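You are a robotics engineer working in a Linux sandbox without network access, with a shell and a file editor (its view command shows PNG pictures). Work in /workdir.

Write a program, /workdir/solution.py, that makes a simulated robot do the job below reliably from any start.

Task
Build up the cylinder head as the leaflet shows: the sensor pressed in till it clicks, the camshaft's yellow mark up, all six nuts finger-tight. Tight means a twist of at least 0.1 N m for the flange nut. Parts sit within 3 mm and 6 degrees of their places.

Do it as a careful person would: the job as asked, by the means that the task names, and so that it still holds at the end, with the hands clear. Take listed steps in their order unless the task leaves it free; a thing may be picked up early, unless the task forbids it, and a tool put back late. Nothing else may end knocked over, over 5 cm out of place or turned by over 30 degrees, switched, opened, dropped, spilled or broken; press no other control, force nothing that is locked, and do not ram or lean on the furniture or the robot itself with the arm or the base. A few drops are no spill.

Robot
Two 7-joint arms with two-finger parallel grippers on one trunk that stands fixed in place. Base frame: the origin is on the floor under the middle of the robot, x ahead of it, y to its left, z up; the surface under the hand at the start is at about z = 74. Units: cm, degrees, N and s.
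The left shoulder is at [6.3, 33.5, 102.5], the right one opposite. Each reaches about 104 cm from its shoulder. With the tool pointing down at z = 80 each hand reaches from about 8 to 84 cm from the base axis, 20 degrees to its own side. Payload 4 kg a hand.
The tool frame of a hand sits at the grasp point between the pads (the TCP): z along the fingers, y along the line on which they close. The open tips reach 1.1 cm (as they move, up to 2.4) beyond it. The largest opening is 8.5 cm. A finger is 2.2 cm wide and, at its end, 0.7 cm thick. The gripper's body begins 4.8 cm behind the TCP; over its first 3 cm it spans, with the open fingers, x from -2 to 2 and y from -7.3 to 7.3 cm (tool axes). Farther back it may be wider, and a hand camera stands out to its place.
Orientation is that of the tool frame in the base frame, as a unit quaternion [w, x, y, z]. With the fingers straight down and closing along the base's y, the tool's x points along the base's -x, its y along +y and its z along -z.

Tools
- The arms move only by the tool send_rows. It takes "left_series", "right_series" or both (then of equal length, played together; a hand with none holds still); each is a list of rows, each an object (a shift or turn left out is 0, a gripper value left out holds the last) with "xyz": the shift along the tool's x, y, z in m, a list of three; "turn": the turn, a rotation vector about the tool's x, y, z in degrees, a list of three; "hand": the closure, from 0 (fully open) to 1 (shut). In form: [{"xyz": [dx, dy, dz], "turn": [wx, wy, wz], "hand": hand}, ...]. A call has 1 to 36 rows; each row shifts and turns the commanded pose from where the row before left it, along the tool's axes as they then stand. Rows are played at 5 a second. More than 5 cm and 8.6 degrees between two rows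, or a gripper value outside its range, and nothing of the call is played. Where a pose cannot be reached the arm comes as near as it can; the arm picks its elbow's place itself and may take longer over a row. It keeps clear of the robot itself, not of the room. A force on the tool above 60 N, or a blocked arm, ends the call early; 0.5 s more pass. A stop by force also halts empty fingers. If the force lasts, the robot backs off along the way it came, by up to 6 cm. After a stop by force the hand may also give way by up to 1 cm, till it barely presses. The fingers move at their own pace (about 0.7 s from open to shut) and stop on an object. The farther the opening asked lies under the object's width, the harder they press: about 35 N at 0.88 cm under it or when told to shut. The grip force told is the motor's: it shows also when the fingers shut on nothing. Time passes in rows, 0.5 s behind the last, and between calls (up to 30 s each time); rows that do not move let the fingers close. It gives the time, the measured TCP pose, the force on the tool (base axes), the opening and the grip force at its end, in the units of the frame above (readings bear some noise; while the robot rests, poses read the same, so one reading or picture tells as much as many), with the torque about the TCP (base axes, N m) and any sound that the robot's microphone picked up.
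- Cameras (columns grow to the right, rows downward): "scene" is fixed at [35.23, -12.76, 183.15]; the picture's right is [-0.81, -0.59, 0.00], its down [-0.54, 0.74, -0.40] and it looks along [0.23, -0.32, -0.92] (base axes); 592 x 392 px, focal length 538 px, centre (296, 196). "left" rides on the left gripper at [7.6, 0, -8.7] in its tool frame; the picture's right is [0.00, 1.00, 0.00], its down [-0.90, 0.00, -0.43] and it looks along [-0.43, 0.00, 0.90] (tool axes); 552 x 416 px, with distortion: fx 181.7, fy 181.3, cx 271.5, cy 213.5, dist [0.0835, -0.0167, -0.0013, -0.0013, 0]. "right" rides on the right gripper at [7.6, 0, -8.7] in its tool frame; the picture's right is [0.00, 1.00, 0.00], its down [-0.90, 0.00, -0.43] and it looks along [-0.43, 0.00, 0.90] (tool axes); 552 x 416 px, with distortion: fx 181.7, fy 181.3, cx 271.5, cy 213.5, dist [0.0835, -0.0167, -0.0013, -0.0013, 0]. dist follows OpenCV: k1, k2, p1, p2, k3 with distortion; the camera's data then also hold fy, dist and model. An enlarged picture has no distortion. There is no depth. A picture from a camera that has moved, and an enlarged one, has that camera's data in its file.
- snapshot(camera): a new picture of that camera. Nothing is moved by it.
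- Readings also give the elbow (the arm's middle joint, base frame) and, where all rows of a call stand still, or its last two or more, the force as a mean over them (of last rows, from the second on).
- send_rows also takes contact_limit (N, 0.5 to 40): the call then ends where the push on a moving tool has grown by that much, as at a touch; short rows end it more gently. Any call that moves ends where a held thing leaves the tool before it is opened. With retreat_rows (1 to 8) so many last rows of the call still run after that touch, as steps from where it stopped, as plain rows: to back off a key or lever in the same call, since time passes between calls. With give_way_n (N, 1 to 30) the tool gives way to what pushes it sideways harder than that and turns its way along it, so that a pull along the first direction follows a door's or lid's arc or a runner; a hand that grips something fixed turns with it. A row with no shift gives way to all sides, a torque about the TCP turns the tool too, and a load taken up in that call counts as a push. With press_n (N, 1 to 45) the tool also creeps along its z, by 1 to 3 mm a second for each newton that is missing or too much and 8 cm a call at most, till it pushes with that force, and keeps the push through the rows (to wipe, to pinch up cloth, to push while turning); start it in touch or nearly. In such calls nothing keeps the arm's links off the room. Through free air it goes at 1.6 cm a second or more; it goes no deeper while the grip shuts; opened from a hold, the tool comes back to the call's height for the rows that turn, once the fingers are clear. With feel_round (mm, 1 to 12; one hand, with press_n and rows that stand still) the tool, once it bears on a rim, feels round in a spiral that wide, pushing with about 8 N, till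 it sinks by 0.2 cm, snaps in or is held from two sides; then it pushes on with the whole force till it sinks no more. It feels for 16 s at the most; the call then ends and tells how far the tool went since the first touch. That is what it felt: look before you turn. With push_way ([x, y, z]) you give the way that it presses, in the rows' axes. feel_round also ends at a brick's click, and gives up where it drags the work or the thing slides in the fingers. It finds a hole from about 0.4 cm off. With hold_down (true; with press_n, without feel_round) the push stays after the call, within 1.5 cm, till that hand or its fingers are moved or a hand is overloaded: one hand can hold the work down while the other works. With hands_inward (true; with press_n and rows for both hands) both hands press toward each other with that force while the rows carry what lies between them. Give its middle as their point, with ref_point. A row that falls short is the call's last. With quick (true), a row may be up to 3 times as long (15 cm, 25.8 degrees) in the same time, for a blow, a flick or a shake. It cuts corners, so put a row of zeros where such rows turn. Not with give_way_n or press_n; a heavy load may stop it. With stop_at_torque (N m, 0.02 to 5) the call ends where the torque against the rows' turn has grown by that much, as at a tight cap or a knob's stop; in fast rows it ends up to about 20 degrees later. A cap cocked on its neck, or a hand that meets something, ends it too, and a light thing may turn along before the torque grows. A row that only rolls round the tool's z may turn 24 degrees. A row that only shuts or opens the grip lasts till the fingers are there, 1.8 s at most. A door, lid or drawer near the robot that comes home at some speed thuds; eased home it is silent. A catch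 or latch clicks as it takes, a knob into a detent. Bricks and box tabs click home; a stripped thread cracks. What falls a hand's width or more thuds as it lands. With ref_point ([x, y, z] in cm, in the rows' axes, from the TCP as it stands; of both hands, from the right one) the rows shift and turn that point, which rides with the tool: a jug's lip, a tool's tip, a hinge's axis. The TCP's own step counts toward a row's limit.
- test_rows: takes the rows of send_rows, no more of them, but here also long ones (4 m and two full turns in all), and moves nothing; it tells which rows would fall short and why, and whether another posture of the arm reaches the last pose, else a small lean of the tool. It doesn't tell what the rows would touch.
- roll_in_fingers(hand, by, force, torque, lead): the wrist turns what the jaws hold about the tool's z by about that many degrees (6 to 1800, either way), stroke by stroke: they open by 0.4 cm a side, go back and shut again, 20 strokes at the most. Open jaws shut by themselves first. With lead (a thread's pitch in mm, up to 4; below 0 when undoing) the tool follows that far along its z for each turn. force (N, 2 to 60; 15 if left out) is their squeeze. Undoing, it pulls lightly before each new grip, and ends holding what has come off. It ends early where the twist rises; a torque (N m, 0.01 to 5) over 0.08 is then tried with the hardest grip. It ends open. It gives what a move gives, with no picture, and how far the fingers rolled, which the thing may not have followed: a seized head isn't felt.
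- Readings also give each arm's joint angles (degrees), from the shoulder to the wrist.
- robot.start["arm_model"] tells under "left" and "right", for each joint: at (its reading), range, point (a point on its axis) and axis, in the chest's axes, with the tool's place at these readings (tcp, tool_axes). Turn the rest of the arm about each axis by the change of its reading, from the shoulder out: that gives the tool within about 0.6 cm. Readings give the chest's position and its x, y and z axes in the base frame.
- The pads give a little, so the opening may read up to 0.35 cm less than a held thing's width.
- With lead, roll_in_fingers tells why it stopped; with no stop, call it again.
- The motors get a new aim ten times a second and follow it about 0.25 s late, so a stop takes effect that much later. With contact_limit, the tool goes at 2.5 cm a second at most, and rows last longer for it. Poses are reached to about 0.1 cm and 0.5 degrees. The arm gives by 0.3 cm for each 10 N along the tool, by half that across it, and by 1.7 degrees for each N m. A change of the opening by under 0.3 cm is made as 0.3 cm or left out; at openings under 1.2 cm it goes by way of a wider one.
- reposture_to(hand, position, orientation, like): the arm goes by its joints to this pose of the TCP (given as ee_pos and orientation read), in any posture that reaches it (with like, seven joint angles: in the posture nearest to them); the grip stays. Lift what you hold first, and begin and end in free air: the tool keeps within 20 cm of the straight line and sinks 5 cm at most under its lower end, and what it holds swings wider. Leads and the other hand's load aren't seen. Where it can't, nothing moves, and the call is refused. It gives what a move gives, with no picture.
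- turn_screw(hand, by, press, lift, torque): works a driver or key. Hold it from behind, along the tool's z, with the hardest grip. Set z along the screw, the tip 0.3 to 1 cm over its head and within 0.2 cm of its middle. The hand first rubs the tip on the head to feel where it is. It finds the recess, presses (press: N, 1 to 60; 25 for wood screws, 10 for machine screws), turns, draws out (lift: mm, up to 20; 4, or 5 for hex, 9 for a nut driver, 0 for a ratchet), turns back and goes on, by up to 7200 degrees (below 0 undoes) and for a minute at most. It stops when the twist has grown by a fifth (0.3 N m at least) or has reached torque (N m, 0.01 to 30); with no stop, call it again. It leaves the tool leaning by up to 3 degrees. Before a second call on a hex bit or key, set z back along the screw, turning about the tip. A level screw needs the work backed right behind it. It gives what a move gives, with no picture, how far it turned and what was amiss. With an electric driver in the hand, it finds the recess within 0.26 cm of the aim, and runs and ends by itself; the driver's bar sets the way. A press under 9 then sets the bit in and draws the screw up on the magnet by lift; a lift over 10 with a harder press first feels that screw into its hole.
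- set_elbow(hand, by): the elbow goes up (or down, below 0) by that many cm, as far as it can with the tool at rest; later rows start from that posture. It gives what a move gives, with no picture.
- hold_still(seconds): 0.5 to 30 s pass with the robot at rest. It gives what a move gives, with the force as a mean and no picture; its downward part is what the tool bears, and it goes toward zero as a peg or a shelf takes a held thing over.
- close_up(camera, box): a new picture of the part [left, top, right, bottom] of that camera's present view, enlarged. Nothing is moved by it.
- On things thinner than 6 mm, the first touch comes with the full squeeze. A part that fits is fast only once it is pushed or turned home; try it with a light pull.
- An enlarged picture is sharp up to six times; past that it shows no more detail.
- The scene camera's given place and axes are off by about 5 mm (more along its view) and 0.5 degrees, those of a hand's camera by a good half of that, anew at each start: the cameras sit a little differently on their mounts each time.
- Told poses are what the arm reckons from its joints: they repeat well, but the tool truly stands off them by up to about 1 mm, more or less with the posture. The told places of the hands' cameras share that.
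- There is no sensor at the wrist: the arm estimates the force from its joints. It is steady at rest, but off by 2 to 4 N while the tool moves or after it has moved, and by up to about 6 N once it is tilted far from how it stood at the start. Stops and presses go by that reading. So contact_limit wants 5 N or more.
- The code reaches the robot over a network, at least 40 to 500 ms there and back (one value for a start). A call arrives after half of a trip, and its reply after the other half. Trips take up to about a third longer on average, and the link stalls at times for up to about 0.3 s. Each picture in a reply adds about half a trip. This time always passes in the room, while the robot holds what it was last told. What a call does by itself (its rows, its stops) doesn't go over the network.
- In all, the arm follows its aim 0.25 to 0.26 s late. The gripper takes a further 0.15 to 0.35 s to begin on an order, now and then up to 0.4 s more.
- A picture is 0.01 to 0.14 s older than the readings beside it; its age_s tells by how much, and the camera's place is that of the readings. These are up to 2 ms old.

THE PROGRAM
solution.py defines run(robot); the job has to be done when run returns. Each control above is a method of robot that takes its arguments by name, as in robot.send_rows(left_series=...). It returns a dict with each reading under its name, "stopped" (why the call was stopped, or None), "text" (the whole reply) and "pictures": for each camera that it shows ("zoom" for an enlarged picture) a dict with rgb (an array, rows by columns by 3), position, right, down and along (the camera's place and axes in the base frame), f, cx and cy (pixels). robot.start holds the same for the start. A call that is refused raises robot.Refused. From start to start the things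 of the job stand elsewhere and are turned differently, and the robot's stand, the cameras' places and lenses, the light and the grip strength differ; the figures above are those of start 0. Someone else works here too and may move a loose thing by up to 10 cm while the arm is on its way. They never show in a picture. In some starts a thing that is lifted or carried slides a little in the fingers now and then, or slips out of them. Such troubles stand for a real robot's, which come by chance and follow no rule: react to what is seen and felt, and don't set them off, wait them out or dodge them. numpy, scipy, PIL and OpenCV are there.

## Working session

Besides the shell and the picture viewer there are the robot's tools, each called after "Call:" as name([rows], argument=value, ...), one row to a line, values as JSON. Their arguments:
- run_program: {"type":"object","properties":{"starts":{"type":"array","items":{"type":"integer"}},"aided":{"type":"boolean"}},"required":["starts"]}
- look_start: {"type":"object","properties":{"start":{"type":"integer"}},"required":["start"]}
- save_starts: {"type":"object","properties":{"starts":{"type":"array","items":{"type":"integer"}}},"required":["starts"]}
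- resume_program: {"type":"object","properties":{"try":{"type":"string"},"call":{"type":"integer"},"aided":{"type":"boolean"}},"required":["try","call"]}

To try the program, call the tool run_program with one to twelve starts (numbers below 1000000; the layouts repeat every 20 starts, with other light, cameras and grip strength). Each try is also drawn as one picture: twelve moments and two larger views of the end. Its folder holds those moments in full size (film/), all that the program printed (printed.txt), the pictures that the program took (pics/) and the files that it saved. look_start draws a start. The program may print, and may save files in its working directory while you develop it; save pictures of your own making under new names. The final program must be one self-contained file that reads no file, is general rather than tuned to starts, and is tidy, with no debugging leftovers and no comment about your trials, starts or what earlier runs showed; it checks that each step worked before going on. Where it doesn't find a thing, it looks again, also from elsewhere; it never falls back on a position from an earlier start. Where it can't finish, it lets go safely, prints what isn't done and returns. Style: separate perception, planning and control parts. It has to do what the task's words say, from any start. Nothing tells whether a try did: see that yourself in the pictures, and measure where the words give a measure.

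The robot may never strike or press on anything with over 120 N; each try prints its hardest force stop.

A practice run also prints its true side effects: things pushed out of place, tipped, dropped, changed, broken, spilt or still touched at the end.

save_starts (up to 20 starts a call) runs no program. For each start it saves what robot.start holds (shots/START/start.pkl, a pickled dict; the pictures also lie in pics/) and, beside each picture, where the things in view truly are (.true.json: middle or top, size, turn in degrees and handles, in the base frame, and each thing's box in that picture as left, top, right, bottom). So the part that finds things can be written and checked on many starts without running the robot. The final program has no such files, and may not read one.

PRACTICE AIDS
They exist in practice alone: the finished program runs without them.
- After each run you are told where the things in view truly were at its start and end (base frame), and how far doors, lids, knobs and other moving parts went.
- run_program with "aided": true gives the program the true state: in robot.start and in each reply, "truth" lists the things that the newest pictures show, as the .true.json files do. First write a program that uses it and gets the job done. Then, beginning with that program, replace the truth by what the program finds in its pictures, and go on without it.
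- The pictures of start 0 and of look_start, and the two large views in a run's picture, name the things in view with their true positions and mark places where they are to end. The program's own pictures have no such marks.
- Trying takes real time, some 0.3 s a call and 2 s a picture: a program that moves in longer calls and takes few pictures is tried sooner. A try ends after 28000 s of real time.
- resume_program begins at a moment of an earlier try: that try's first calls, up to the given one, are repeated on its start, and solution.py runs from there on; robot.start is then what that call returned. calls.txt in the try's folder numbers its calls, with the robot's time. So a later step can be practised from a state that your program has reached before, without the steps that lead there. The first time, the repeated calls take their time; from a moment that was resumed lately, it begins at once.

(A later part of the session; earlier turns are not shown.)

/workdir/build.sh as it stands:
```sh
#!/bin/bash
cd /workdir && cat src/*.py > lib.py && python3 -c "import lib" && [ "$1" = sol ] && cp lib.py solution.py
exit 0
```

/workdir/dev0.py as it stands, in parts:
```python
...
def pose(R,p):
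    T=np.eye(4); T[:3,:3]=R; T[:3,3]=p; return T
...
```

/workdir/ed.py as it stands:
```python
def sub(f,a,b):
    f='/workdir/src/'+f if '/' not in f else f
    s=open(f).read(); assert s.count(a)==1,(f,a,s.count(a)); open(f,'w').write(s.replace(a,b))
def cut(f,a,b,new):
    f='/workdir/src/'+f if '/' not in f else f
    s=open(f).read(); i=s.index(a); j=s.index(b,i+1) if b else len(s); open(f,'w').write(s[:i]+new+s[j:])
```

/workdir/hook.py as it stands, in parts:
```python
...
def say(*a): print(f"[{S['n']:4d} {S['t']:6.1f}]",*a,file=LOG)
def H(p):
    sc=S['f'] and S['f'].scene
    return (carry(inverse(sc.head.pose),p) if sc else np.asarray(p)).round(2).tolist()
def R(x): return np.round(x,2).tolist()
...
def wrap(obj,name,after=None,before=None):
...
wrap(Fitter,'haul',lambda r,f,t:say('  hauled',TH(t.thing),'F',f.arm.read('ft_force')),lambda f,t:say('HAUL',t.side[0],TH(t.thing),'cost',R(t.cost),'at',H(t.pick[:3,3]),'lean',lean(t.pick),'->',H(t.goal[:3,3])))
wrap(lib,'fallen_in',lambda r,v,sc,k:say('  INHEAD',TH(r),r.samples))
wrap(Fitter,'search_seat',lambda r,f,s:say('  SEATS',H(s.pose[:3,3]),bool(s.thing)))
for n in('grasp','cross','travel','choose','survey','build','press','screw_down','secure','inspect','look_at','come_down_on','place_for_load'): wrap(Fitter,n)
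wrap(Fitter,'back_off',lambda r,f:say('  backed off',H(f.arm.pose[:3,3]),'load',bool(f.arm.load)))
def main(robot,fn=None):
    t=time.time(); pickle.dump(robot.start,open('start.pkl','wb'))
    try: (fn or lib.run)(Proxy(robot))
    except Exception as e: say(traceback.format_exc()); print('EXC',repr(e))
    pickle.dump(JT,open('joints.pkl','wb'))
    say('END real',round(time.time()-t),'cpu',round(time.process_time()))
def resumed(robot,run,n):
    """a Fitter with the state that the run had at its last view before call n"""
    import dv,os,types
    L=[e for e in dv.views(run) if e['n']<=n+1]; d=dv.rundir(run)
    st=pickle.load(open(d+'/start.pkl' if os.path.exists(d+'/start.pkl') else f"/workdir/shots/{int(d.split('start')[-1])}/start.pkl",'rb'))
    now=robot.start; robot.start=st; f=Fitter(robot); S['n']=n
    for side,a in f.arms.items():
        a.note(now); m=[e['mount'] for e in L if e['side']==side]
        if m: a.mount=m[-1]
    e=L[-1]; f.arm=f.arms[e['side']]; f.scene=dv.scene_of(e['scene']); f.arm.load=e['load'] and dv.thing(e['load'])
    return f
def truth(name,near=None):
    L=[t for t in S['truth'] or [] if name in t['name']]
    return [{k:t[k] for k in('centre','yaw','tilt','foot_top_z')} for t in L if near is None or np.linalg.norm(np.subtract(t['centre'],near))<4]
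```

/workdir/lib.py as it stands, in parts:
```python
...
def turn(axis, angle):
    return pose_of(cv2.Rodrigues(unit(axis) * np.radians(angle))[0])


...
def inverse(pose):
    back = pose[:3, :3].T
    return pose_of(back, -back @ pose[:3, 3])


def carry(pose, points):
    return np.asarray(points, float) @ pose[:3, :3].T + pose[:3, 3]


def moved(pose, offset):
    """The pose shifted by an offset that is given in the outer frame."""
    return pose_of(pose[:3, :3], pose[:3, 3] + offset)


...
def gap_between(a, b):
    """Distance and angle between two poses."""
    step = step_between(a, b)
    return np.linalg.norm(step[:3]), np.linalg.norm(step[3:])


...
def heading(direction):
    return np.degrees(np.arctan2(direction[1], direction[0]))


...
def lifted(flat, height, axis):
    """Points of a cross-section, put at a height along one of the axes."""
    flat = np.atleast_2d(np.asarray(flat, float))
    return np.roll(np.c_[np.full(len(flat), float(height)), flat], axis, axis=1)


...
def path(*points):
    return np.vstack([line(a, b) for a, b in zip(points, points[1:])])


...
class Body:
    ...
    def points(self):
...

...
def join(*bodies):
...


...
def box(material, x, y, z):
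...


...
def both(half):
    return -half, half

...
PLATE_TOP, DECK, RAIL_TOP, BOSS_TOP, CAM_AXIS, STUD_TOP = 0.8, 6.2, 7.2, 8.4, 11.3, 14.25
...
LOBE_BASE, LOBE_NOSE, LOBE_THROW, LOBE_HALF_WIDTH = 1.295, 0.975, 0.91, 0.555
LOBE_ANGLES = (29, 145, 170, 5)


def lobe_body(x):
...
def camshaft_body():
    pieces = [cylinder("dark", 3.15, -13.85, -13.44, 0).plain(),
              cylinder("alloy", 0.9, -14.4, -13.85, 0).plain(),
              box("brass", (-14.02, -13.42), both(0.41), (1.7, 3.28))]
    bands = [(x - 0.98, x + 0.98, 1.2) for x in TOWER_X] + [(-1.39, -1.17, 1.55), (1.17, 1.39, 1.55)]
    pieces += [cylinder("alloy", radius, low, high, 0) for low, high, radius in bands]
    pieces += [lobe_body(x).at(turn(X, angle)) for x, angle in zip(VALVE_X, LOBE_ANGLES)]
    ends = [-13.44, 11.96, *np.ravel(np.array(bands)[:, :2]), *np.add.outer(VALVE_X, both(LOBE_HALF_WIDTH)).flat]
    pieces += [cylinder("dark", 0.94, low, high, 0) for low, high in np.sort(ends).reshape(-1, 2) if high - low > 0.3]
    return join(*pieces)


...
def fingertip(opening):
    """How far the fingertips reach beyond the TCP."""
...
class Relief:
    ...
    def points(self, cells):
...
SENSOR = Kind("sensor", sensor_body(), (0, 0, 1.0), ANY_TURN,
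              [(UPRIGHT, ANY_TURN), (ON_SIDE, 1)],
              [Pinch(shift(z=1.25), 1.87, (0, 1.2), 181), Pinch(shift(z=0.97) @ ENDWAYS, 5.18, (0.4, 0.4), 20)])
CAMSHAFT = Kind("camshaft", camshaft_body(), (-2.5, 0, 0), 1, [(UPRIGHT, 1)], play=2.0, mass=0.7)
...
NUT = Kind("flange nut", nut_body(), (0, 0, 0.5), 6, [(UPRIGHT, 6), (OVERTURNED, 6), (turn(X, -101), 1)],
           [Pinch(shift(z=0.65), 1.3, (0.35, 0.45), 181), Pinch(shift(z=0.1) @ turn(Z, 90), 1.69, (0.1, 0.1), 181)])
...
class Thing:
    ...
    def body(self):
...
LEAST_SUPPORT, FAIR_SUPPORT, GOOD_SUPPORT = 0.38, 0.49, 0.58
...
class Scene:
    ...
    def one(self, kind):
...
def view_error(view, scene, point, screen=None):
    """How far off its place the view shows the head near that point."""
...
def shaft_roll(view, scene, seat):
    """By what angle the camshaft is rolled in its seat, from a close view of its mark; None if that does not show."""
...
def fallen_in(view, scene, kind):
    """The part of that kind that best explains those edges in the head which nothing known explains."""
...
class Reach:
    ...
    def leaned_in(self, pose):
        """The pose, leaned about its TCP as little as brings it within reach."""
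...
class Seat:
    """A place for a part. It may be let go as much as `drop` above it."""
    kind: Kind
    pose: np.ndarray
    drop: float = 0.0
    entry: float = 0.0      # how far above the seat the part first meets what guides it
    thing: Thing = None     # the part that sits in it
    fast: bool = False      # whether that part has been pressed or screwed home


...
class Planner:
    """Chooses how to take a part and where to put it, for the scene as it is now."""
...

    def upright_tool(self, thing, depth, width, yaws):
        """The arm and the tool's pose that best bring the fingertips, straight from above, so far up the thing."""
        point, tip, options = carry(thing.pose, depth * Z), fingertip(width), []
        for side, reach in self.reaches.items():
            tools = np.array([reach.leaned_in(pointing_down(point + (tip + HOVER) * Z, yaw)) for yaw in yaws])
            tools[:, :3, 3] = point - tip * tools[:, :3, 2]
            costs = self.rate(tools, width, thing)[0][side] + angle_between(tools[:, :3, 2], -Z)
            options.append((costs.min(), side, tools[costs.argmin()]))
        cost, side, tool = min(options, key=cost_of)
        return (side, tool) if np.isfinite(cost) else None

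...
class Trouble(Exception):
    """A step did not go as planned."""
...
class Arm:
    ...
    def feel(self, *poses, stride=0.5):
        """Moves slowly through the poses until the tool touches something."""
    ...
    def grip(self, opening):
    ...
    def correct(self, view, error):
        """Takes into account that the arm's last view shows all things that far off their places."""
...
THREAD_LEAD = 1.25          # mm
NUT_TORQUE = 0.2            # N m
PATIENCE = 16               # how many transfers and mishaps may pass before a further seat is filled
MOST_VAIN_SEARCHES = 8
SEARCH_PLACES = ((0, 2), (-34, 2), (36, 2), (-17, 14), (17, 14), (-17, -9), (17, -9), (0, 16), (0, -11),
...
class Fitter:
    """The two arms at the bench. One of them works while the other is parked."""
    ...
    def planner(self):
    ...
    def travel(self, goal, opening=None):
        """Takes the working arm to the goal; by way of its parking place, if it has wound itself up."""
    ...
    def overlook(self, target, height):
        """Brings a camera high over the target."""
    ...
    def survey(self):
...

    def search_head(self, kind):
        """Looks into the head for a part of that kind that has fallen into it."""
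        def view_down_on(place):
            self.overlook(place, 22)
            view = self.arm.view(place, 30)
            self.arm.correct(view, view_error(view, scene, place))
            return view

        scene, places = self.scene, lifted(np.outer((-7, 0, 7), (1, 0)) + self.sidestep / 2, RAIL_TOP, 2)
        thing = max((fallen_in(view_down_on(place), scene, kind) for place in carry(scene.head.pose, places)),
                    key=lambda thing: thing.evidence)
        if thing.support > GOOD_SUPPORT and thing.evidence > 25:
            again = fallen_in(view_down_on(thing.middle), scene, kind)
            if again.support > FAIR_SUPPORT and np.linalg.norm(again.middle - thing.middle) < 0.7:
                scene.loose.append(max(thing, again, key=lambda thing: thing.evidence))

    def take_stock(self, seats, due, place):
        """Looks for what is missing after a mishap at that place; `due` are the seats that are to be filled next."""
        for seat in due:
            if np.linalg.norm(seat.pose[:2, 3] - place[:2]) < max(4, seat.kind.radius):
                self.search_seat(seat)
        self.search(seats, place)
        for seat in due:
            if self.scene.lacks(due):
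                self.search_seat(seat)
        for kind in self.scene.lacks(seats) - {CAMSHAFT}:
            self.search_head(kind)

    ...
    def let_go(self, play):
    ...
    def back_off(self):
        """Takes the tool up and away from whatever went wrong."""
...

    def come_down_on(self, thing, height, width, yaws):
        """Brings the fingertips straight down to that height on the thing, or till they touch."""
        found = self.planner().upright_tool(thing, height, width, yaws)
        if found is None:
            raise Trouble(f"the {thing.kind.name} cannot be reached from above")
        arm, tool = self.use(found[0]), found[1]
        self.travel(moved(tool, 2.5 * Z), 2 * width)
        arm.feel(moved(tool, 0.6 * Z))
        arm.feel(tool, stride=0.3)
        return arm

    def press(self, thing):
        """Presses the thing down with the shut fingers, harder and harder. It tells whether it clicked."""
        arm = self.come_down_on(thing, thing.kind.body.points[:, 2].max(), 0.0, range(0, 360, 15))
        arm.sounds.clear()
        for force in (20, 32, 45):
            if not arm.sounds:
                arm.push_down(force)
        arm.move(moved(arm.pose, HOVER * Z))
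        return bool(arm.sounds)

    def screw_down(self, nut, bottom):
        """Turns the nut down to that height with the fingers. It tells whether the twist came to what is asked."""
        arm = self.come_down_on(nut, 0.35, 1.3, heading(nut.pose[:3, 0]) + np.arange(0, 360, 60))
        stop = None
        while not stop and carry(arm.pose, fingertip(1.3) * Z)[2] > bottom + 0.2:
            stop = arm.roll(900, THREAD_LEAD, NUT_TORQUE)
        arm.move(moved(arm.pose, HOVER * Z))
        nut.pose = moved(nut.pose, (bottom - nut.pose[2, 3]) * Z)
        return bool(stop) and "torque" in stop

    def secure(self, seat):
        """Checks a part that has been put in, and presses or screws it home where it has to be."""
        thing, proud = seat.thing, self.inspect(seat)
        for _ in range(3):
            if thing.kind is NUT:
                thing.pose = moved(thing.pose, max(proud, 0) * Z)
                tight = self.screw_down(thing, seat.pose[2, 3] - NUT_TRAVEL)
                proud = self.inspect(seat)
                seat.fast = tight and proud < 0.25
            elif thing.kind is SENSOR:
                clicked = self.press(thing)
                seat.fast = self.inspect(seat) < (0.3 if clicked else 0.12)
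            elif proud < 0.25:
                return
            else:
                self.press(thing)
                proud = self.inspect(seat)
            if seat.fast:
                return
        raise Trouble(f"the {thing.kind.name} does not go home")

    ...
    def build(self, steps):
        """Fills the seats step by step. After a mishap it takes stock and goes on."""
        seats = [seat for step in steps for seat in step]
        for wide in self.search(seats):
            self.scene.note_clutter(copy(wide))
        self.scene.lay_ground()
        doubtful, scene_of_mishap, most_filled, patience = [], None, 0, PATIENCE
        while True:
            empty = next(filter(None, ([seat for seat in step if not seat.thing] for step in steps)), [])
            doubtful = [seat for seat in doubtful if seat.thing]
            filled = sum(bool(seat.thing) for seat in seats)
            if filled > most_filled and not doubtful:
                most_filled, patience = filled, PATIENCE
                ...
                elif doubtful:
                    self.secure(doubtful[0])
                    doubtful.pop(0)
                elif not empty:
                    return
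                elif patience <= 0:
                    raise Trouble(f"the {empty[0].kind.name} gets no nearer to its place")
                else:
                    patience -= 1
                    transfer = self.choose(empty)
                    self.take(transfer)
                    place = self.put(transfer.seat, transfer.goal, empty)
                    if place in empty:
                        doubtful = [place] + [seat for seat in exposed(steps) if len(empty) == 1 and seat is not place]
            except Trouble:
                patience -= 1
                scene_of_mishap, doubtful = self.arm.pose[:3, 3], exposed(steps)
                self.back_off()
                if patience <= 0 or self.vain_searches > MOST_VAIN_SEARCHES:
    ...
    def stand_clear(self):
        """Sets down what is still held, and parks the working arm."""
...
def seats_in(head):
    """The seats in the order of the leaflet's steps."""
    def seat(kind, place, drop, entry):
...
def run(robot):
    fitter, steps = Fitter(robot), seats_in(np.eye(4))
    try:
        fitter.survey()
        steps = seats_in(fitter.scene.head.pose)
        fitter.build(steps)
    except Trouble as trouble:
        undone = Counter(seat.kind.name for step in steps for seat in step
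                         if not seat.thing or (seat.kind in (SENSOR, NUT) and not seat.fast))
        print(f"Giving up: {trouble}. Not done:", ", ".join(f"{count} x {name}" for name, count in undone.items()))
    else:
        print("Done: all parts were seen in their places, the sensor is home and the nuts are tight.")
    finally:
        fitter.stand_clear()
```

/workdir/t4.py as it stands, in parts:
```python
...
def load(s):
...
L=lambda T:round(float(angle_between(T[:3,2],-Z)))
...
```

```bash
cd /workdir && export OMP_NUM_THREADS=1 OPENBLAS_NUM_THREADS=1; cat > /tmp/p.py <<'EOF'
import sys; sys.path.insert(0,'/workdir')
from ed import *
sub('10_models.py','LOBE_ANGLES = (29, 145, 170, 5)\n','LOBE_ANGLES = (29, 145, 170, 5)\nMARK, MARK_WIDTH = (-13.72, 0, 2.4), 0.6    # a point in the yellow mark, and its width along the shaft\n')
sub('10_models.py','box("brass", (-14.02, -13.42), both(0.41)','box("brass", np.add(MARK[0], both(MARK_WIDTH / 2)), both(0.41)')
sub('33_holds.py','# whether that part has been pressed or screwed home','# whether that part has been pressed, turned or screwed home')
sub('33_holds.py','''    def upright_tool(self, thing, depth, width, yaws):
        """The arm and the tool's pose that best bring the fingertips, straight from above, so far up the thing."""
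        point, tip, options = carry(thing.pose, depth * Z), fingertip(width), []''','''    def upright_tool(self, thing, point, width, yaws):
        """The arm and the tool's pose that best bring the fingertips straight down to that point of the thing."""
        point, tip, options = carry(thing.pose, point), fingertip(width), []''')
cut('50_job.py','    def search_head(self','    def take_stock(self','''    def view_down_on(self, place):
        """A close view of a place on the head."""
        self.overlook(place, 22)
        view = self.arm.view(place, 30)
        self.arm.correct(view, view_error(view, self.scene, place))
        return view

    def search_head(self, kind):
        """Looks into the head for a part of that kind that has fallen into it."""
        scene, places = self.scene, lifted(np.outer((-7, 0, 7), (1, 0)) + self.sidestep / 2, RAIL_TOP, 2)
        thing = max((fallen_in(self.view_down_on(place), scene, kind) for place in carry(scene.head.pose, places)),
                    key=lambda thing: thing.evidence)
        if thing.support > GOOD_SUPPORT and thing.evidence > 25:
            again = fallen_in(self.view_down_on(thing.middle), scene, kind)
            if again.support > FAIR_SUPPORT and np.linalg.norm(again.middle - thing.middle) < 0.7:
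                scene.loose.append(max(thing, again, key=lambda thing: thing.evidence))

''')
sub('50_job.py','''    def come_down_on(self, thing, height, width, yaws):
        """Brings the fingertips straight down to that height on the thing, or till they touch."""
        found = self.planner().upright_tool(thing, height, width, yaws)''','''    def come_down_on(self, thing, point, width, yaws):
        """Brings the fingertips straight down to that point of the thing, or till they touch."""
        found = self.planner().upright_tool(thing, point, width, yaws)''')
sub('50_job.py','self.travel(moved(tool, 2.5 * Z), 2 * width)','self.travel(moved(tool, 2.5 * Z), width + 1.3 if width else 0.0)')
sub('50_job.py','thing.kind.body.points[:, 2].max(), 0.0,','thing.kind.body.points[:, 2].max() * Z, 0.0,')
sub('50_job.py','come_down_on(nut, 0.35, 1.3','come_down_on(nut, 0.35 * Z, 1.3')
sub('50_job.py','''    def secure(self, seat):''','''    def turn_mark_up(self, seat):
        """Checks the camshaft's mark, which the caps may have dragged aside, and turns it back to the top."""
        for attempt in range(5):
            roll = shaft_roll(self.view_down_on(carry(seat.pose, MARK + (3 - attempt) * X)), self.scene, seat)
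            if roll is None:
                continue
            seat.thing.pose, seat.fast = seat.pose @ turn(X, roll), abs(roll) < MOST_ROLL
            if seat.fast:
                return
            arm = self.come_down_on(seat.thing, MARK, MARK_WIDTH, np.add(heading(seat.pose[:3, 0]), (90, 270)))
            arm.grip(0)
            if abs(arm.opening - MARK_WIDTH) < 0.4:
                arm.feel(seat.pose @ inverse(seat.thing.pose) @ arm.pose)
            self.let_go(1.3)
        raise Trouble("the camshaft's mark does not come to the top")

    def secure(self, seat):''')
sub('50_job.py','''NUT_TORQUE = 0.2            # N m
''','''NUT_TORQUE = 0.2            # N m
MOST_ROLL = 3.5             # how far the camshaft's mark may stand off the top
''')
sub('50_job.py','''        seats = [seat for step in steps for seat in step]
        for wide in''','''        seats = [seat for step in steps for seat in step]
        bearings = next(seat for seat in seats if seat.kind is CAMSHAFT)
        for wide in''')
sub('50_job.py','''                else:
                    patience -= 1
''','''                elif empty[0].kind is NUT and not bearings.fast:
                    self.turn_mark_up(bearings)
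                else:
                    patience -= 1
''')
sub('50_job.py','(seat.kind in (SENSOR, NUT) and not seat.fast)','(seat.kind in (SENSOR, CAMSHAFT, NUT) and not seat.fast)')
sub('50_job.py','their places, the sensor is home and the nuts are tight.','their places, the sensor is home, the mark is up and the nuts are tight.')
sub('./hook.py',"wrap(lib,'fallen_in'","wrap(lib,'shaft_roll',lambda r,v,sc,s:say('  ROLL',r and R(r),'eye',H(v.eye)))\nwrap(lib,'fallen_in'")
sub('./hook.py',"'come_down_on',","'come_down_on','turn_mark_up',")
EOF
python3 /tmp/p.py; ./build.sh; python3 unused.py; cat camdev.py; for r in runs/037_*; do echo $r; grep -m1 -B3 "looked nut" $r/log.txt | cut -c1-100; done; grep -n "def both" -A3 lib.py
```

```text
unused ['ALLOY', 'BLUE', 'DARK', 'PAPER']
long lines []
"""dev: put the camshaft in again and again; where does it roll?"""
import sys; sys.path.insert(0,'/workdir'); import hook
from hook import *
def tilt(f,tag):
    f.robot.snapshot(camera=f.arm.side); say('  TRUE',tag,[(H(t['centre']),t['tilt']) for t in truth('camshaft') if t['centre'][2]>80],f.arm.read('ft_force'),f.arm.read('ft_torque'))
def let_go(f,play):
    arm=f.arm; tilt(f,'lowered'); arm.load=None; arm.grip(arm.opening+play); tilt(f,'opened')
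    backed=moved(arm.pose,2*way_in(arm.pose)); arm.move(backed,moved(backed,2*Z)); tilt(f,'left')
Fitter.let_go=let_go
def go(robot):
    f=Fitter(robot); f.survey(); seats=seats_in(f.scene.head.pose)[3]; f.search(seats); seat=seats[0]
    for k in range(6):
        try:
            t=f.choose(seats); f.take(t); tilt(f,'taken')
            if f.put(t.seat,t.goal,seats) is seat:
                f.inspect(seat); th=seat.thing; f.scene.fitted.remove(th); f.scene.loose.append(Thing(CAMSHAFT,S['fit'].pose,.7)); seat.thing=None
        except Trouble: f.back_off()
    f.stand_clear()
def run(robot): hook.main(robot,go)
runs/037_start141
[ 361  782.7]   head s 0.85 404 [-0.01, 0.04, 0.01, -0.0, -0.01, 0.01]
[ 361  782.7]   offset r [0.03, -0.06, -0.03]
[ 361  782.7]   seated s 0.86 [-0.01, -0.01, -0.03, -0.11, 0.12, -0.2]
[ 363  789.7]   looked nut[50.98, -1.36, 0.5] up[-0.0, -0.0, 1.0] s0.89 => ['nut[50.98, -1.36, 0.5] 
runs/037_start142
[ 352  736.0]   head s 0.83 440 [0.02, -0.02, 0.01, 0.01, -0.01, -0.14]
[ 352  736.0]   offset l [-0.12, 0.04, 0.0]
[ 352  736.0]   seated s 0.88 [0.01, -0.01, 0.07, -0.15, -0.15, 0.73]
[ 354  741.5]   looked nut[14.01, -13.16, 0.5] up[-0.0, 0.0, 1.0] s0.86 => ['nut[14.01, -13.16, 0.5]
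runs/037_start143
[ 339  722.0]   head s 0.82 406 [-0.01, 0.01, 0.0, -0.0, -0.0, -0.03]
[ 339  722.0]   offset r [-0.01, 0.01, -0.03]
[ 339  722.0]   seated s 0.94 [0.0, -0.0, -0.05, 0.3, 0.12, 0.04]
[ 341  728.2]   looked nut[40.0, -11.85, 0.5] up[-0.0, 0.0, 1.0] s0.94 => ['adjuster[40.07, -10.66, 
runs/037_start149
[ 285  500.0]   head s 0.73 567 [-0.02, -0.03, 0.0, 0.01, 0.0, 0.06]
[ 285  500.0]   offset r [-0.0, 0.01, -0.06]
[ 285  500.0]   seated s 0.93 [0.03, -0.01, 0.02, 0.19, -0.3, 0.07]
[ 287  504.9]   looked nut[14.88, 16.0, 0.5] up[-0.0, 0.0, 1.0] s0.87 => ['nut[14.88, 16.0, 0.5] up[
runs/037_start153
[ 344  708.2]   head s 0.86 401 [0.05, -0.01, -0.01, -0.0, -0.01, -0.03]
[ 344  708.2]   offset r [0.0, -0.03, -0.06]
[ 344  708.2]   seated s 0.91 [0.02, -0.01, -0.04, -0.07, 0.23, -0.25]
[ 346  714.4]   looked nut[30.19, 1.95, 0.5] up[-0.0, -0.0, 1.0] s0.91 => ['nut[30.19, 1.95, 0.5] up
runs/037_start154
[ 287  560.8]   head s 0.8 366 [-0.01, 0.1, 0.0, -0.0, 0.0, 0.03]
[ 287  560.8]   offset r [-0.02, -0.06, -0.01]
[ 287  560.8]   seated s 0.79 [0.05, 0.01, -0.02, 0.13, -0.4, 0.14]
[ 289  565.9]   looked nut[45.71, 12.21, 0.5] up[-0.0, 0.0, 1.0] s0.91 => ['nut[45.71, 12.21, 0.5] u
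268:def both(half):
269-    return -half, half
270-
271-
```

```bash
cd /workdir && export OMP_NUM_THREADS=1 OPENBLAS_NUM_THREADS=1; cat > h8.py <<'EOF'
from t4 import *
import os
for s in range(20):
    if not os.path.exists(f'scenes/n{s}.pkl'): continue
    sc,R=load(s); st=seats_in(sc.head.pose); sc.loose=[t for t in sc.loose if t.kind is NUT]
    sc.fitted=[Thing(x.kind,x.pose) for k in st[:5] for x in k]; c=sc.one(CAMSHAFT); out=[]
    for roll in (-8,4,8):
        c.pose=st[3][0].pose@turn(X,roll); f=Planner(sc,R,[]).upright_tool(c,MARK,MARK_WIDTH,np.add(heading(c.pose[:3,0]),(90,270)))
        if f:
            g=st[3][0].pose@inverse(c.pose)@f[1]; out.append((f[0][0],L(f[1]),round(float(gap_between(g,R[f[0]].leaned_in(g))[1]),1)))
        else: out.append(None)
    print(s,out)
EOF
python3 h8.py; cat > markdev.py <<'EOF'
"""dev: camshaft and caps only; roll the shaft off on purpose and let the program turn it back"""
import sys; sys.path.insert(0,'/workdir'); import hook
from hook import *
def true(tag): say('  TRUE',tag,[(H(t['centre']),t['tilt']) for t in truth('camshaft')+truth('cap') if t['centre'][2]>80])
wrap(lib,'shaft_roll',lambda r,*a:true(''))
def go(robot):
    f=Fitter(robot); f.survey(); st=seats_in(f.scene.head.pose); f.build(st[3:5]); seat=st[3][0]; hook.VERB=True
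    for by in (6,-6,9,-9,5,-5):
        try:
            f.turn_mark_up(seat); say('OFF BY',by)
            arm=f.come_down_on(seat.thing,MARK,MARK_WIDTH,np.add(heading(seat.pose[:3,0]),(90,270))); arm.grip(0)
            arm.feel(seat.pose@turn(X,by)@inverse(seat.thing.pose)@arm.pose); f.let_go(1.3)
        except Trouble: f.back_off()
    f.turn_mark_up(seat); f.stand_clear()
def run(robot): hook.main(robot,go)
EOF
```

```text
0 [('r', 0, 0.0), ('r', 0, 0.0), ('r', 0, 0.0)]
1 [('l', 0, 0.0), ('l', 0, 0.0), ('l', 0, 0.0)]
2 [('l', 0, 0.0), ('l', 0, 0.0), ('l', 0, 0.0)]
6 [('l', 0, 0.0), ('l', 0, 0.0), ('l', 0, 0.0)]
7 [('l', 0, 0.0), ('l', 0, 0.0), ('l', 0, 0.0)]
8 [('r', 0, 0.0), ('r', 0, 0.0), ('r', 0, 0.0)]
9 [('r', 0, 0.0), ('r', 0, 0.0), ('r', 0, 0.0)]
10 [('r', 0, 0.0), ('r', 0, 0.0), ('r', 0, 0.0)]
11 [('l', 0, 0.0), ('l', 0, 0.0), ('l', 0, 0.0)]
12 [('l', 0, 0.0), ('l', 0, 0.0), ('l', 0, 0.0)]
13 [('l', 0, 0.0), ('l', 0, 0.0), ('l', 0, 0.0)]
14 [('r', 0, 0.0), ('r', 0, 0.0), ('r', 0, 0.0)]
15 [('l', 0, 0.0), ('l', 0, 0.0), ('l', 0, 0.0)]
16 [('l', 0, 0.0), ('l', 0, 0.0), ('l', 0, 0.0)]
17 [('l', 0, 0.0), ('l', 0, 0.0), ('l', 0, 0.0)]
18 [('l', 0, 0.0), ('l', 0, 0.0), ('l', 0, 0.0)]
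19 [('l', 0, 0.0), ('l', 0, 0.0), ('l', 0, 0.0)]
```

```bash
cd /workdir && cp markdev.py solution.py
```

```text
(no output)
```

Call:
run_program(starts=[140,145,146,159], aided=true)

```text
start 140: the program ran to its end; ended at 398 s after 228 calls; force stops 0; side effects: none; picture: runs/040_start140/film.png
truly, at the start (base frame, cm): lash adjuster middle [69.2, -46.9, 75.8], turned 1.0 degrees; roller follower middle [76.1, -49.1, 74.9], turned -150.0 degrees; lash adjuster middle [82.7, -29.5, 75.8], turned 74.0 degrees; roller follower middle [83.5, -45.7, 74.9], turned -69.0 degrees; lash adjuster middle [84.9, -20.6, 75.8], turned 0.0 degrees; roller follower middle [88.7, -16.6, 74.9], turned 130.0 degrees; lash adjuster middle [48.5, -33.1, 75.8], turned 163.0 degrees; roller follower middle [41.4, -43.7, 74.9], turned 115.0 degrees; camshaft middle [40.1, -63.4, 78.1], turned 139.0 degrees; bearing cap middle [58.0, -63.4, 74.9], turned 12.0 degrees; bearing cap middle [18.8, -60.7, 74.9], turned -61.0 degrees; bearing cap middle [31.4, -72.6, 74.9], turned 14.0 degrees; flange nut middle [37.9, -72.0, 74.6], turned 128.0 degrees; flange nut middle [28.4, -78.0, 74.6], turned -103.0 degrees; flange nut middle [48.3, -83.0, 74.6], turned -147.0 degrees; flange nut middle [31.6, -46.3, 74.6], turned -125.0 degrees
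truly, at the end (base frame, cm): lash adjuster middle [69.2, -46.9, 75.8], turned 1.0 degrees; roller follower middle [76.1, -49.1, 74.9], turned -150.0 degrees; lash adjuster middle [82.7, -29.5, 75.8], turned 74.0 degrees; roller follower middle [83.5, -45.7, 74.9], turned -69.0 degrees; lash adjuster middle [84.9, -20.6, 75.8], turned 0.0 degrees; roller follower middle [88.7, -16.6, 74.9], turned 130.0 degrees; lash adjuster middle [48.5, -33.1, 75.8], turned 163.0 degrees; roller follower middle [41.4, -43.7, 74.9], turned 115.0 degrees; camshaft middle [55.7, -44.7, 85.3], turned -135.0 degrees; bearing cap middle [62.2, -38.2, 86.2], turned 45.0 degrees; bearing cap middle [54.8, -45.6, 86.2], turned 45.0 degrees; bearing cap middle [47.4, -53.0, 86.2], turned 45.0 degrees; flange nut middle [37.9, -72.0, 74.6], turned 128.0 degrees; flange nut middle [28.4, -78.0, 74.6], turned -103.0 degrees; flange nut middle [48.3, -83.0, 74.6], turned -147.0 degrees; flange nut middle [31.6, -46.3, 74.6], turned -125.0 degrees

start 145: the program ran to its end; ended at 455 s after 250 calls; force stops 0; side effects: none; picture: runs/040_start145/film.png
truly, at the start (base frame, cm): lash adjuster middle [51.4, 63.9, 75.8], turned -34.0 degrees; roller follower middle [34.1, 78.0, 74.9], turned 170.0 degrees; lash adjuster middle [35.8, 42.6, 75.8], turned 96.0 degrees; roller follower middle [63.3, 59.0, 74.9], turned 86.0 degrees; lash adjuster middle [64.1, 51.0, 75.8], turned -143.0 degrees; roller follower middle [51.3, 35.8, 74.9], turned 72.0 degrees; lash adjuster middle [24.7, 73.8, 75.8], turned -136.0 degrees; roller follower middle [24.2, 59.7, 75.6], turned -84.0 degrees; camshaft middle [73.2, 29.0, 78.1], turned -135.0 degrees; bearing cap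 middle [82.1, 2.8, 74.9], turned 114.0 degrees; bearing cap middle [96.4, 26.0, 74.9], turned -154.0 degrees; bearing cap middle [75.0, 45.6, 74.9], turned -47.0 degrees; flange nut middle [57.6, 27.8, 74.6], turned 38.0 degrees; flange nut middle [69.4, 50.6, 74.6], turned -59.0 degrees; flange nut middle [75.9, 20.7, 74.6], turned -128.0 degrees; flange nut middle [72.2, 17.6, 74.6], turned -29.0 degrees
truly, at the end (base frame, cm): lash adjuster middle [51.4, 63.9, 75.8], turned -34.0 degrees; roller follower middle [34.1, 78.0, 74.9], turned 170.0 degrees; lash adjuster middle [35.8, 42.6, 75.8], turned 96.0 degrees; roller follower middle [63.3, 59.0, 74.9], turned 86.0 degrees; lash adjuster middle [64.1, 51.0, 75.8], turned -143.0 degrees; roller follower middle [51.3, 35.8, 74.9], turned 72.0 degrees; lash adjuster middle [24.7, 73.8, 75.8], turned -136.0 degrees; roller follower middle [24.2, 59.7, 75.6], turned -84.0 degrees; camshaft middle [55.4, 45.1, 85.3], turned -45.0 degrees; bearing cap middle [56.2, 44.2, 86.2], turned 135.0 degrees; bearing cap middle [48.8, 51.6, 86.2], turned -45.0 degrees; bearing cap middle [63.7, 36.7, 86.2], turned -45.0 degrees; flange nut middle [57.6, 27.8, 74.6], turned 38.0 degrees; flange nut middle [69.4, 50.6, 74.6], turned -59.0 degrees; flange nut middle [75.9, 20.7, 74.6], turned -128.0 degrees; flange nut middle [72.2, 17.6, 74.6], turned -29.0 degrees

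start 146: the program ran to its end; ended at 390 s after 214 calls; force stops 0; side effects: none; picture: runs/040_start146/film.png
truly, at the start (base frame, cm): lash adjuster middle [61.1, 30.6, 76.7], turned -9.0 degrees; roller follower middle [53.0, 19.0, 74.9], turned 32.0 degrees; lash adjuster middle [52.8, 11.3, 75.8], turned 10.0 degrees; roller follower middle [54.0, 48.4, 75.4], turned 5.0 degrees; lash adjuster middle [76.3, 43.0, 75.8], turned -56.0 degrees; roller follower middle [63.9, 24.8, 74.7], turned 91.0 degrees; lash adjuster middle [55.6, 8.2, 75.8], turned 116.0 degrees; roller follower middle [82.4, 26.8, 74.9], turned -63.0 degrees; camshaft middle [68.1, -14.6, 78.1], turned -177.0 degrees; bearing cap middle [78.5, -0.2, 74.9], turned 158.0 degrees; bearing cap middle [77.3, -22.8, 74.9], turned -67.0 degrees; bearing cap middle [63.0, -25.5, 74.9], turned -68.0 degrees; flange nut middle [50.8, -7.1, 74.6], turned -39.0 degrees; flange nut middle [66.5, -34.7, 74.6], turned 102.0 degrees; flange nut middle [70.7, -25.4, 74.6], turned -109.0 degrees; flange nut middle [52.7, -40.5, 74.6], turned 111.0 degrees
truly, at the end (base frame, cm): lash adjuster middle [61.1, 30.6, 76.7], turned -9.0 degrees; roller follower middle [53.0, 19.0, 74.9], turned 32.0 degrees; lash adjuster middle [52.8, 11.3, 75.8], turned 10.0 degrees; roller follower middle [54.0, 48.4, 75.4], turned 5.0 degrees; lash adjuster middle [76.3, 43.0, 75.8], turned -56.0 degrees; roller follower middle [63.9, 24.8, 74.7], turned 91.0 degrees; lash adjuster middle [55.6, 8.2, 75.8], turned 116.0 degrees; roller follower middle [82.4, 26.8, 74.9], turned -63.0 degrees; camshaft middle [66.0, 7.8, 85.3], turned -90.0 degrees; bearing cap middle [66.0, 17.0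, 86.2], turned 90.0 degrees; bearing cap middle [66.0, 6.5, 86.2], turned 90.0 degrees; bearing cap middle [66.0, -4.0, 86.2], turned -90.0 degrees; flange nut middle [50.8, -7.1, 74.6], turned -39.0 degrees; flange nut middle [66.5, -34.7, 74.6], turned 102.0 degrees; flange nut middle [70.7, -25.4, 74.6], turned -109.0 degrees; flange nut middle [52.7, -40.5, 74.6], turned 111.0 degrees

start 159: the program ran to its end; ended at 439 s after 224 calls; force stops 0; side effects: none; picture: runs/040_start159/film.png
truly, at the start (base frame, cm): lash adjuster middle [80.5, 16.7, 75.8], turned 94.0 degrees; roller follower middle [67.4, 8.5, 75.5], turned 157.0 degrees; lash adjuster middle [55.7, 5.9, 75.8], turned -16.0 degrees; roller follower middle [83.3, -4.5, 74.9], turned -43.0 degrees; lash adjuster middle [72.0, 4.7, 76.6], turned -90.0 degrees; roller follower middle [77.6, 23.7, 74.9], turned 51.0 degrees; lash adjuster middle [59.9, 9.5, 74.6], turned 0.0 degrees; roller follower middle [58.3, 35.0, 74.9], turned 91.0 degrees; camshaft middle [70.1, -31.2, 78.1], turned -170.0 degrees; bearing cap middle [72.8, -53.4, 74.9], turned -75.0 degrees; bearing cap middle [80.4, -16.9, 74.9], turned 41.0 degrees; bearing cap middle [74.0, -43.7, 74.9], turned -163.0 degrees; flange nut middle [53.2, -18.5, 74.6], turned 108.0 degrees; flange nut middle [59.9, -45.4, 74.6], turned -80.0 degrees; flange nut middle [54.8, -41.9, 74.6], turned -33.0 degrees; flange nut middle [68.2, -58.8, 74.6], turned -21.0 degrees
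truly, at the end (base frame, cm): lash adjuster middle [80.5, 16.7, 75.8], turned 94.0 degrees; roller follower middle [67.4, 8.5, 75.5], turned 157.0 degrees; lash adjuster middle [55.7, 5.9, 75.8], turned -16.0 degrees; roller follower middle [83.3, -4.5, 74.9], turned -43.0 degrees; lash adjuster middle [72.0, 4.7, 76.6], turned -90.0 degrees; roller follower middle [77.6, 23.7, 74.9], turned 51.0 degrees; lash adjuster middle [59.9, 9.5, 74.6], turned 0.0 degrees; roller follower middle [58.3, 35.0, 74.9], turned 91.0 degrees; camshaft middle [66.0, -7.2, 85.3], turned -90.0 degrees; bearing cap middle [66.0, -19.0, 86.2], turned -90.0 degrees; bearing cap middle [66.0, 2.0, 86.2], turned 90.0 degrees; bearing cap middle [66.0, -8.5, 86.2], turned -90.0 degrees; flange nut middle [53.2, -18.5, 74.6], turned 108.0 degrees; flange nut middle [59.9, -45.4, 74.6], turned -80.0 degrees; flange nut middle [54.8, -41.9, 74.6], turned -33.0 degrees; flange nut middle [68.2, -58.8, 74.6], turned -21.0 degrees
```

```bash
cd /workdir && for r in runs/040_*; do echo == $r; python3 - $r <<'EOF'
import sys,re
out=''
for l in open(sys.argv[1]+'/log.txt'):
    if 'OFF BY' in l: out+=' | off'+l.split()[-1]+':'
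    if ' ROLL' in l: out+=' '+l.split('ROLL')[1].split()[0]
    if ' TRUE' in l: out+='('+','.join(re.findall(r'\], ([-0-9.]+)\)',l)[:1])+')'
    if 'TROUBLE' in l: out+=' !!'+l.strip()[-50:]
print(out)
EOF
done; grep -A22 -m1 "OFF BY" runs/040_start145/log.txt | cut -c1-170; grep -h "stopped\|touch" runs/040_*/log.txt | cut -c1-170 | head
```

```text
== runs/040_start140
 0.02(0) | off6: 6.5(7) 0.83(1) | off-6: -6.6(6) -0.01(0) | off9: 9.25(9) 4.49(9) 4.81(5) 0.9(1) | off-9: -9.44(9) -0.09(0) | off5: 4.93(5) 0.16(0) | off-5: -5.83(6) -0.15(0)
== runs/040_start145
 !!LE grasp the fingers did not close on the camshaft !!BLE inspect the camshaft does not sit in its place -0.82(1) | off6: 5.94(6) 0.45(0) | off-6: -6.57(6) 0.34(0) | off9: 9.01(9) -0.21(0) | off-9: -9.17(10) -0.83(1) | off5: 5.09(5) -0.1(0) | off-5: -5.74(6) -0.81(1)
== runs/040_start146
 2.23(2) | off6: 6.0(6) 0.23(0) | off-6: -5.67(6) -0.89(1) | off9: 8.56(9) 0.14(0) | off-9: -8.59(9) -0.32(0) | off5: 4.81(5) 0.02(0) | off-5: -5.36(5) -0.54(1)
== runs/040_start159
 -4.13(4) -0.96(1) | off6: 6.04(6) 0.08(0) | off-6: -6.27(6) -0.98(1) | off9: 8.75(9) 0.49(1) | off-9: -7.72(8) -1.22(1) | off5: 5.39(6) 0.72(1) | off-5: -5.63(6) -0.46(0)
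[ 140  250.1] OFF BY 6
[ 141  254.6]    . send_rows l 8  [-13.75, 0.07, 18.7] F [0.8, -0.3, 1.1] w 1.92  
[ 142  256.5]    . send_rows l 6 {'contact_limit': 6.0} [-13.82, -0.05, 16.77] F [-0.6, 0.4, 1.4] w 1.92  
[ 143  258.2]    . send_rows l 5 {'contact_limit': 6.0} [-13.69, 0.02, 16.14] F [-1.4, -2.0, 1.8] w 1.92  
[ 144  259.5]    . send_rows l 1  [-13.76, -0.02, 16.13] F [-4.0, 0.4, 0.1] w 0.39  
[ 145  261.4]    . send_rows l 6 {'contact_limit': 6.0} [-13.78, -0.58, 16.11] F [-3.3, 1.2, 2.7] w 0.39  
[ 146  262.7]    . send_rows l 1  [-13.66, -0.54, 16.1] F [-0.2, 0.9, 2.3] w 1.68  
[ 147  264.0]    . send_rows l 3  [-13.74, -0.51, 20.15] F [1.7, -0.2, 1.2] w 1.68  
[ 148  267.0]    . send_rows l 7  [-12.84, -5.34, 25.53] F [2.1, -0.2, 3.2] w 8.49  
[ 149  267.0]   head s 0.8 480 [0.01, 0.0, 0.01, -0.0, -0.0, 0.01]
[ 149  267.0]   offset l [-0.0, 0.02, -0.03]
[ 149  267.0]   ROLL 5.94 eye [-10.55, -0.03, 35.76]
[ 149  267.0]   TRUE  [([-1.27, 0.01, 11.3], 6), ([-0.14, 0.01, 12.2], 0), ([-10.61, -0.0, 12.2], 0), ([10.46, 0.02, 12.2], 0)]
[ 150  271.0]    . send_rows l 7  [-13.67, -0.28, 18.71] F [0.4, 0.3, 1.5] w 1.92  
[ 151  272.9]    . send_rows l 6 {'contact_limit': 6.0} [-13.77, -0.29, 16.76] F [0.9, -0.1, -0.2] w 1.92  
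[ 152  274.4]    . send_rows l 4 {'contact_limit': 6.0} [-13.74, -0.21, 16.19] F [-0.2, 0.0, 2.0] w 1.92  
[ 153  275.7]    . send_rows l 1  [-13.79, -0.22, 16.18] F [-0.4, 1.7, 1.1] w 0.39  
[ 154  277.4]    . send_rows l 5 {'contact_limit': 6.0} [-13.78, 0.27, 16.17] F [0.2, 2.1, 1.5] w 0.39  
[ 155  278.6]    . send_rows l 1  [-13.75, 0.28, 16.17] F [-0.2, -1.1, -0.1] w 1.68  
[ 156  279.9]    . send_rows l 3  [-13.78, 0.27, 20.19] F [1.4, 0.5, 1.6] w 1.68  
[ 157  283.3]    . send_rows l 8  [-13.63, -5.36, 25.59] F [-0.5, 0.5, 2.2] w 8.52  
[ 158  283.3]   head s 0.8 470 [-0.06, -0.0, -0.0, -0.0, -0.0, 0.04]
[ 158  283.3]   offset l [0.06, 0.02, -0.03]
[ 151  256.2]    . send_rows r 7 {'contact_limit': 6.0} [-13.7, -0.31, 16.18] F [-0.4, -0.4, -1.8] w 0.38 stopped in row 3 (right hand): the force on the tool changed 
[  58  104.0]    . send_rows l 19 {'contact_limit': 6.0} [-5.23, -0.13, 12.63] F [-0.8, 0.7, -5.2] w 1.89 stopped in row 18 (left hand): the force on the tool changed 
[ 130  234.8]    . send_rows l 14 {'contact_limit': 6.0} [-9.3, 0.01, 15.08] F [0.6, -0.8, 0.4] w 6.6 stopped in row 9 (left hand): the force on the tool changed  
```

```bash
cd /workdir && cp -r src src_v10 && ./build.sh sol && python3 unused.py; md5sum solution.py; wc -l solution.py; awk 'length>120' solution.py | wc -l; diff <(cat final_v9.py) solution.py | head -150
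```

```text
unused ['ALLOY', 'BLUE', 'DARK', 'PAPER']
long lines []
68b304c99fd0d992b6e70af9bf7313d4  solution.py
2620 solution.py
0
372a373
> MARK, MARK_WIDTH = (-13.72, 0, 2.4), 0.6    # a point in the yellow mark, and its width along the shaft
391c392
<               box("brass", (-14.02, -13.42), both(0.41), (1.7, 3.28))]
---
>               box("brass", np.add(MARK[0], both(MARK_WIDTH / 2)), both(0.41), (1.7, 3.28))]
1355a1357,1364
> def shaft_roll(view, scene, seat):
>     """By what angle the camshaft is rolled in its seat, from a close view of its mark; None if that does not show."""
>     screen, spread = scene.screen(but=seat.thing), (0.05, 0.03, 0.05, 2, 0.1, 0.1)
>     fit = max((fit_edges(view, CAMSHAFT.body, seat.pose @ turn(X, roll), seat.pose, spread, screen)
>                for roll in range(-15, 16, 3)), key=lambda fit: fit.support)
>     return step_between(seat.pose, fit.pose)[3] if fit.support > FAIR_SUPPORT else None
> 
> 
1525c1534
<     fast: bool = False      # whether that part has been pressed or screwed home
---
>     fast: bool = False      # whether that part has been pressed, turned or screwed home
1849,1851c1858,1860
<     def upright_tool(self, thing, depth, width, yaws):
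<         """The arm and the tool's pose that best bring the fingertips, straight from above, so far up the thing."""
<         point, tip, options = carry(thing.pose, depth * Z), fingertip(width), []
---
>     def upright_tool(self, thing, point, width, yaws):
>         """The arm and the tool's pose that best bring the fingertips straight down to that point of the thing."""
>         point, tip, options = carry(thing.pose, point), fingertip(width), []
2078a2088
> MOST_ROLL = 3.5             # how far the camshaft's mark may stand off the top
2237a2248,2254
>     def view_down_on(self, place):
>         """A close view of a place on the head."""
>         self.overlook(place, 22)
>         view = self.arm.view(place, 30)
>         self.arm.correct(view, view_error(view, self.scene, place))
>         return view
> 
2240,2245d2256
<         def view_down_on(place):
<             self.overlook(place, 22)
<             view = self.arm.view(place, 30)
<             self.arm.correct(view, view_error(view, scene, place))
<             return view
< 
2247c2258
<         thing = max((fallen_in(view_down_on(place), scene, kind) for place in carry(scene.head.pose, places)),
---
>         thing = max((fallen_in(self.view_down_on(place), scene, kind) for place in carry(scene.head.pose, places)),
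2250c2261
<             again = fallen_in(view_down_on(thing.middle), scene, kind)
---
>             again = fallen_in(self.view_down_on(thing.middle), scene, kind)
2442,2444c2453,2455
<     def come_down_on(self, thing, height, width, yaws):
<         """Brings the fingertips straight down to that height on the thing, or till they touch."""
<         found = self.planner().upright_tool(thing, height, width, yaws)
---
>     def come_down_on(self, thing, point, width, yaws):
>         """Brings the fingertips straight down to that point of the thing, or till they touch."""
>         found = self.planner().upright_tool(thing, point, width, yaws)
2448c2459
<         self.travel(moved(tool, 2.5 * Z), 2 * width)
---
>         self.travel(moved(tool, 2.5 * Z), width + 1.3 if width else 0.0)
2455c2466
<         arm = self.come_down_on(thing, thing.kind.body.points[:, 2].max(), 0.0, range(0, 360, 15))
---
>         arm = self.come_down_on(thing, thing.kind.body.points[:, 2].max() * Z, 0.0, range(0, 360, 15))
2465c2476
<         arm = self.come_down_on(nut, 0.35, 1.3, heading(nut.pose[:3, 0]) + np.arange(0, 360, 60))
---
>         arm = self.come_down_on(nut, 0.35 * Z, 1.3, heading(nut.pose[:3, 0]) + np.arange(0, 360, 60))
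2472a2484,2499
>     def turn_mark_up(self, seat):
>         """Checks the camshaft's mark, which the caps may have dragged aside, and turns it back to the top."""
>         for attempt in range(5):
>             roll = shaft_roll(self.view_down_on(carry(seat.pose, MARK + (3 - attempt) * X)), self.scene, seat)
>             if roll is None:
>                 continue
>             seat.thing.pose, seat.fast = seat.pose @ turn(X, roll), abs(roll) < MOST_ROLL
>             if seat.fast:
>                 return
>             arm = self.come_down_on(seat.thing, MARK, MARK_WIDTH, np.add(heading(seat.pose[:3, 0]), (90, 270)))
>             arm.grip(0)
>             if abs(arm.opening - MARK_WIDTH) < 0.4:
>                 arm.feel(seat.pose @ inverse(seat.thing.pose) @ arm.pose)
>             self.let_go(1.3)
>         raise Trouble("the camshaft's mark does not come to the top")
> 
2498a2526
>         bearings = next(seat for seat in seats if seat.kind is CAMSHAFT)
2521a2550,2551
>                 elif empty[0].kind is NUT and not bearings.fast:
>                     self.turn_mark_up(bearings)
2585c2615
<                          if not seat.thing or (seat.kind in (SENSOR, NUT) and not seat.fast))
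---
>                          if not seat.thing or (seat.kind in (SENSOR, CAMSHAFT, NUT) and not seat.fast))
2588c2618
<         print("Done: all parts were seen in their places, the sensor is home and the nuts are tight.")
---
>         print("Done: all parts were seen in their places, the sensor is home, the mark is up and the nuts are tight.")
```

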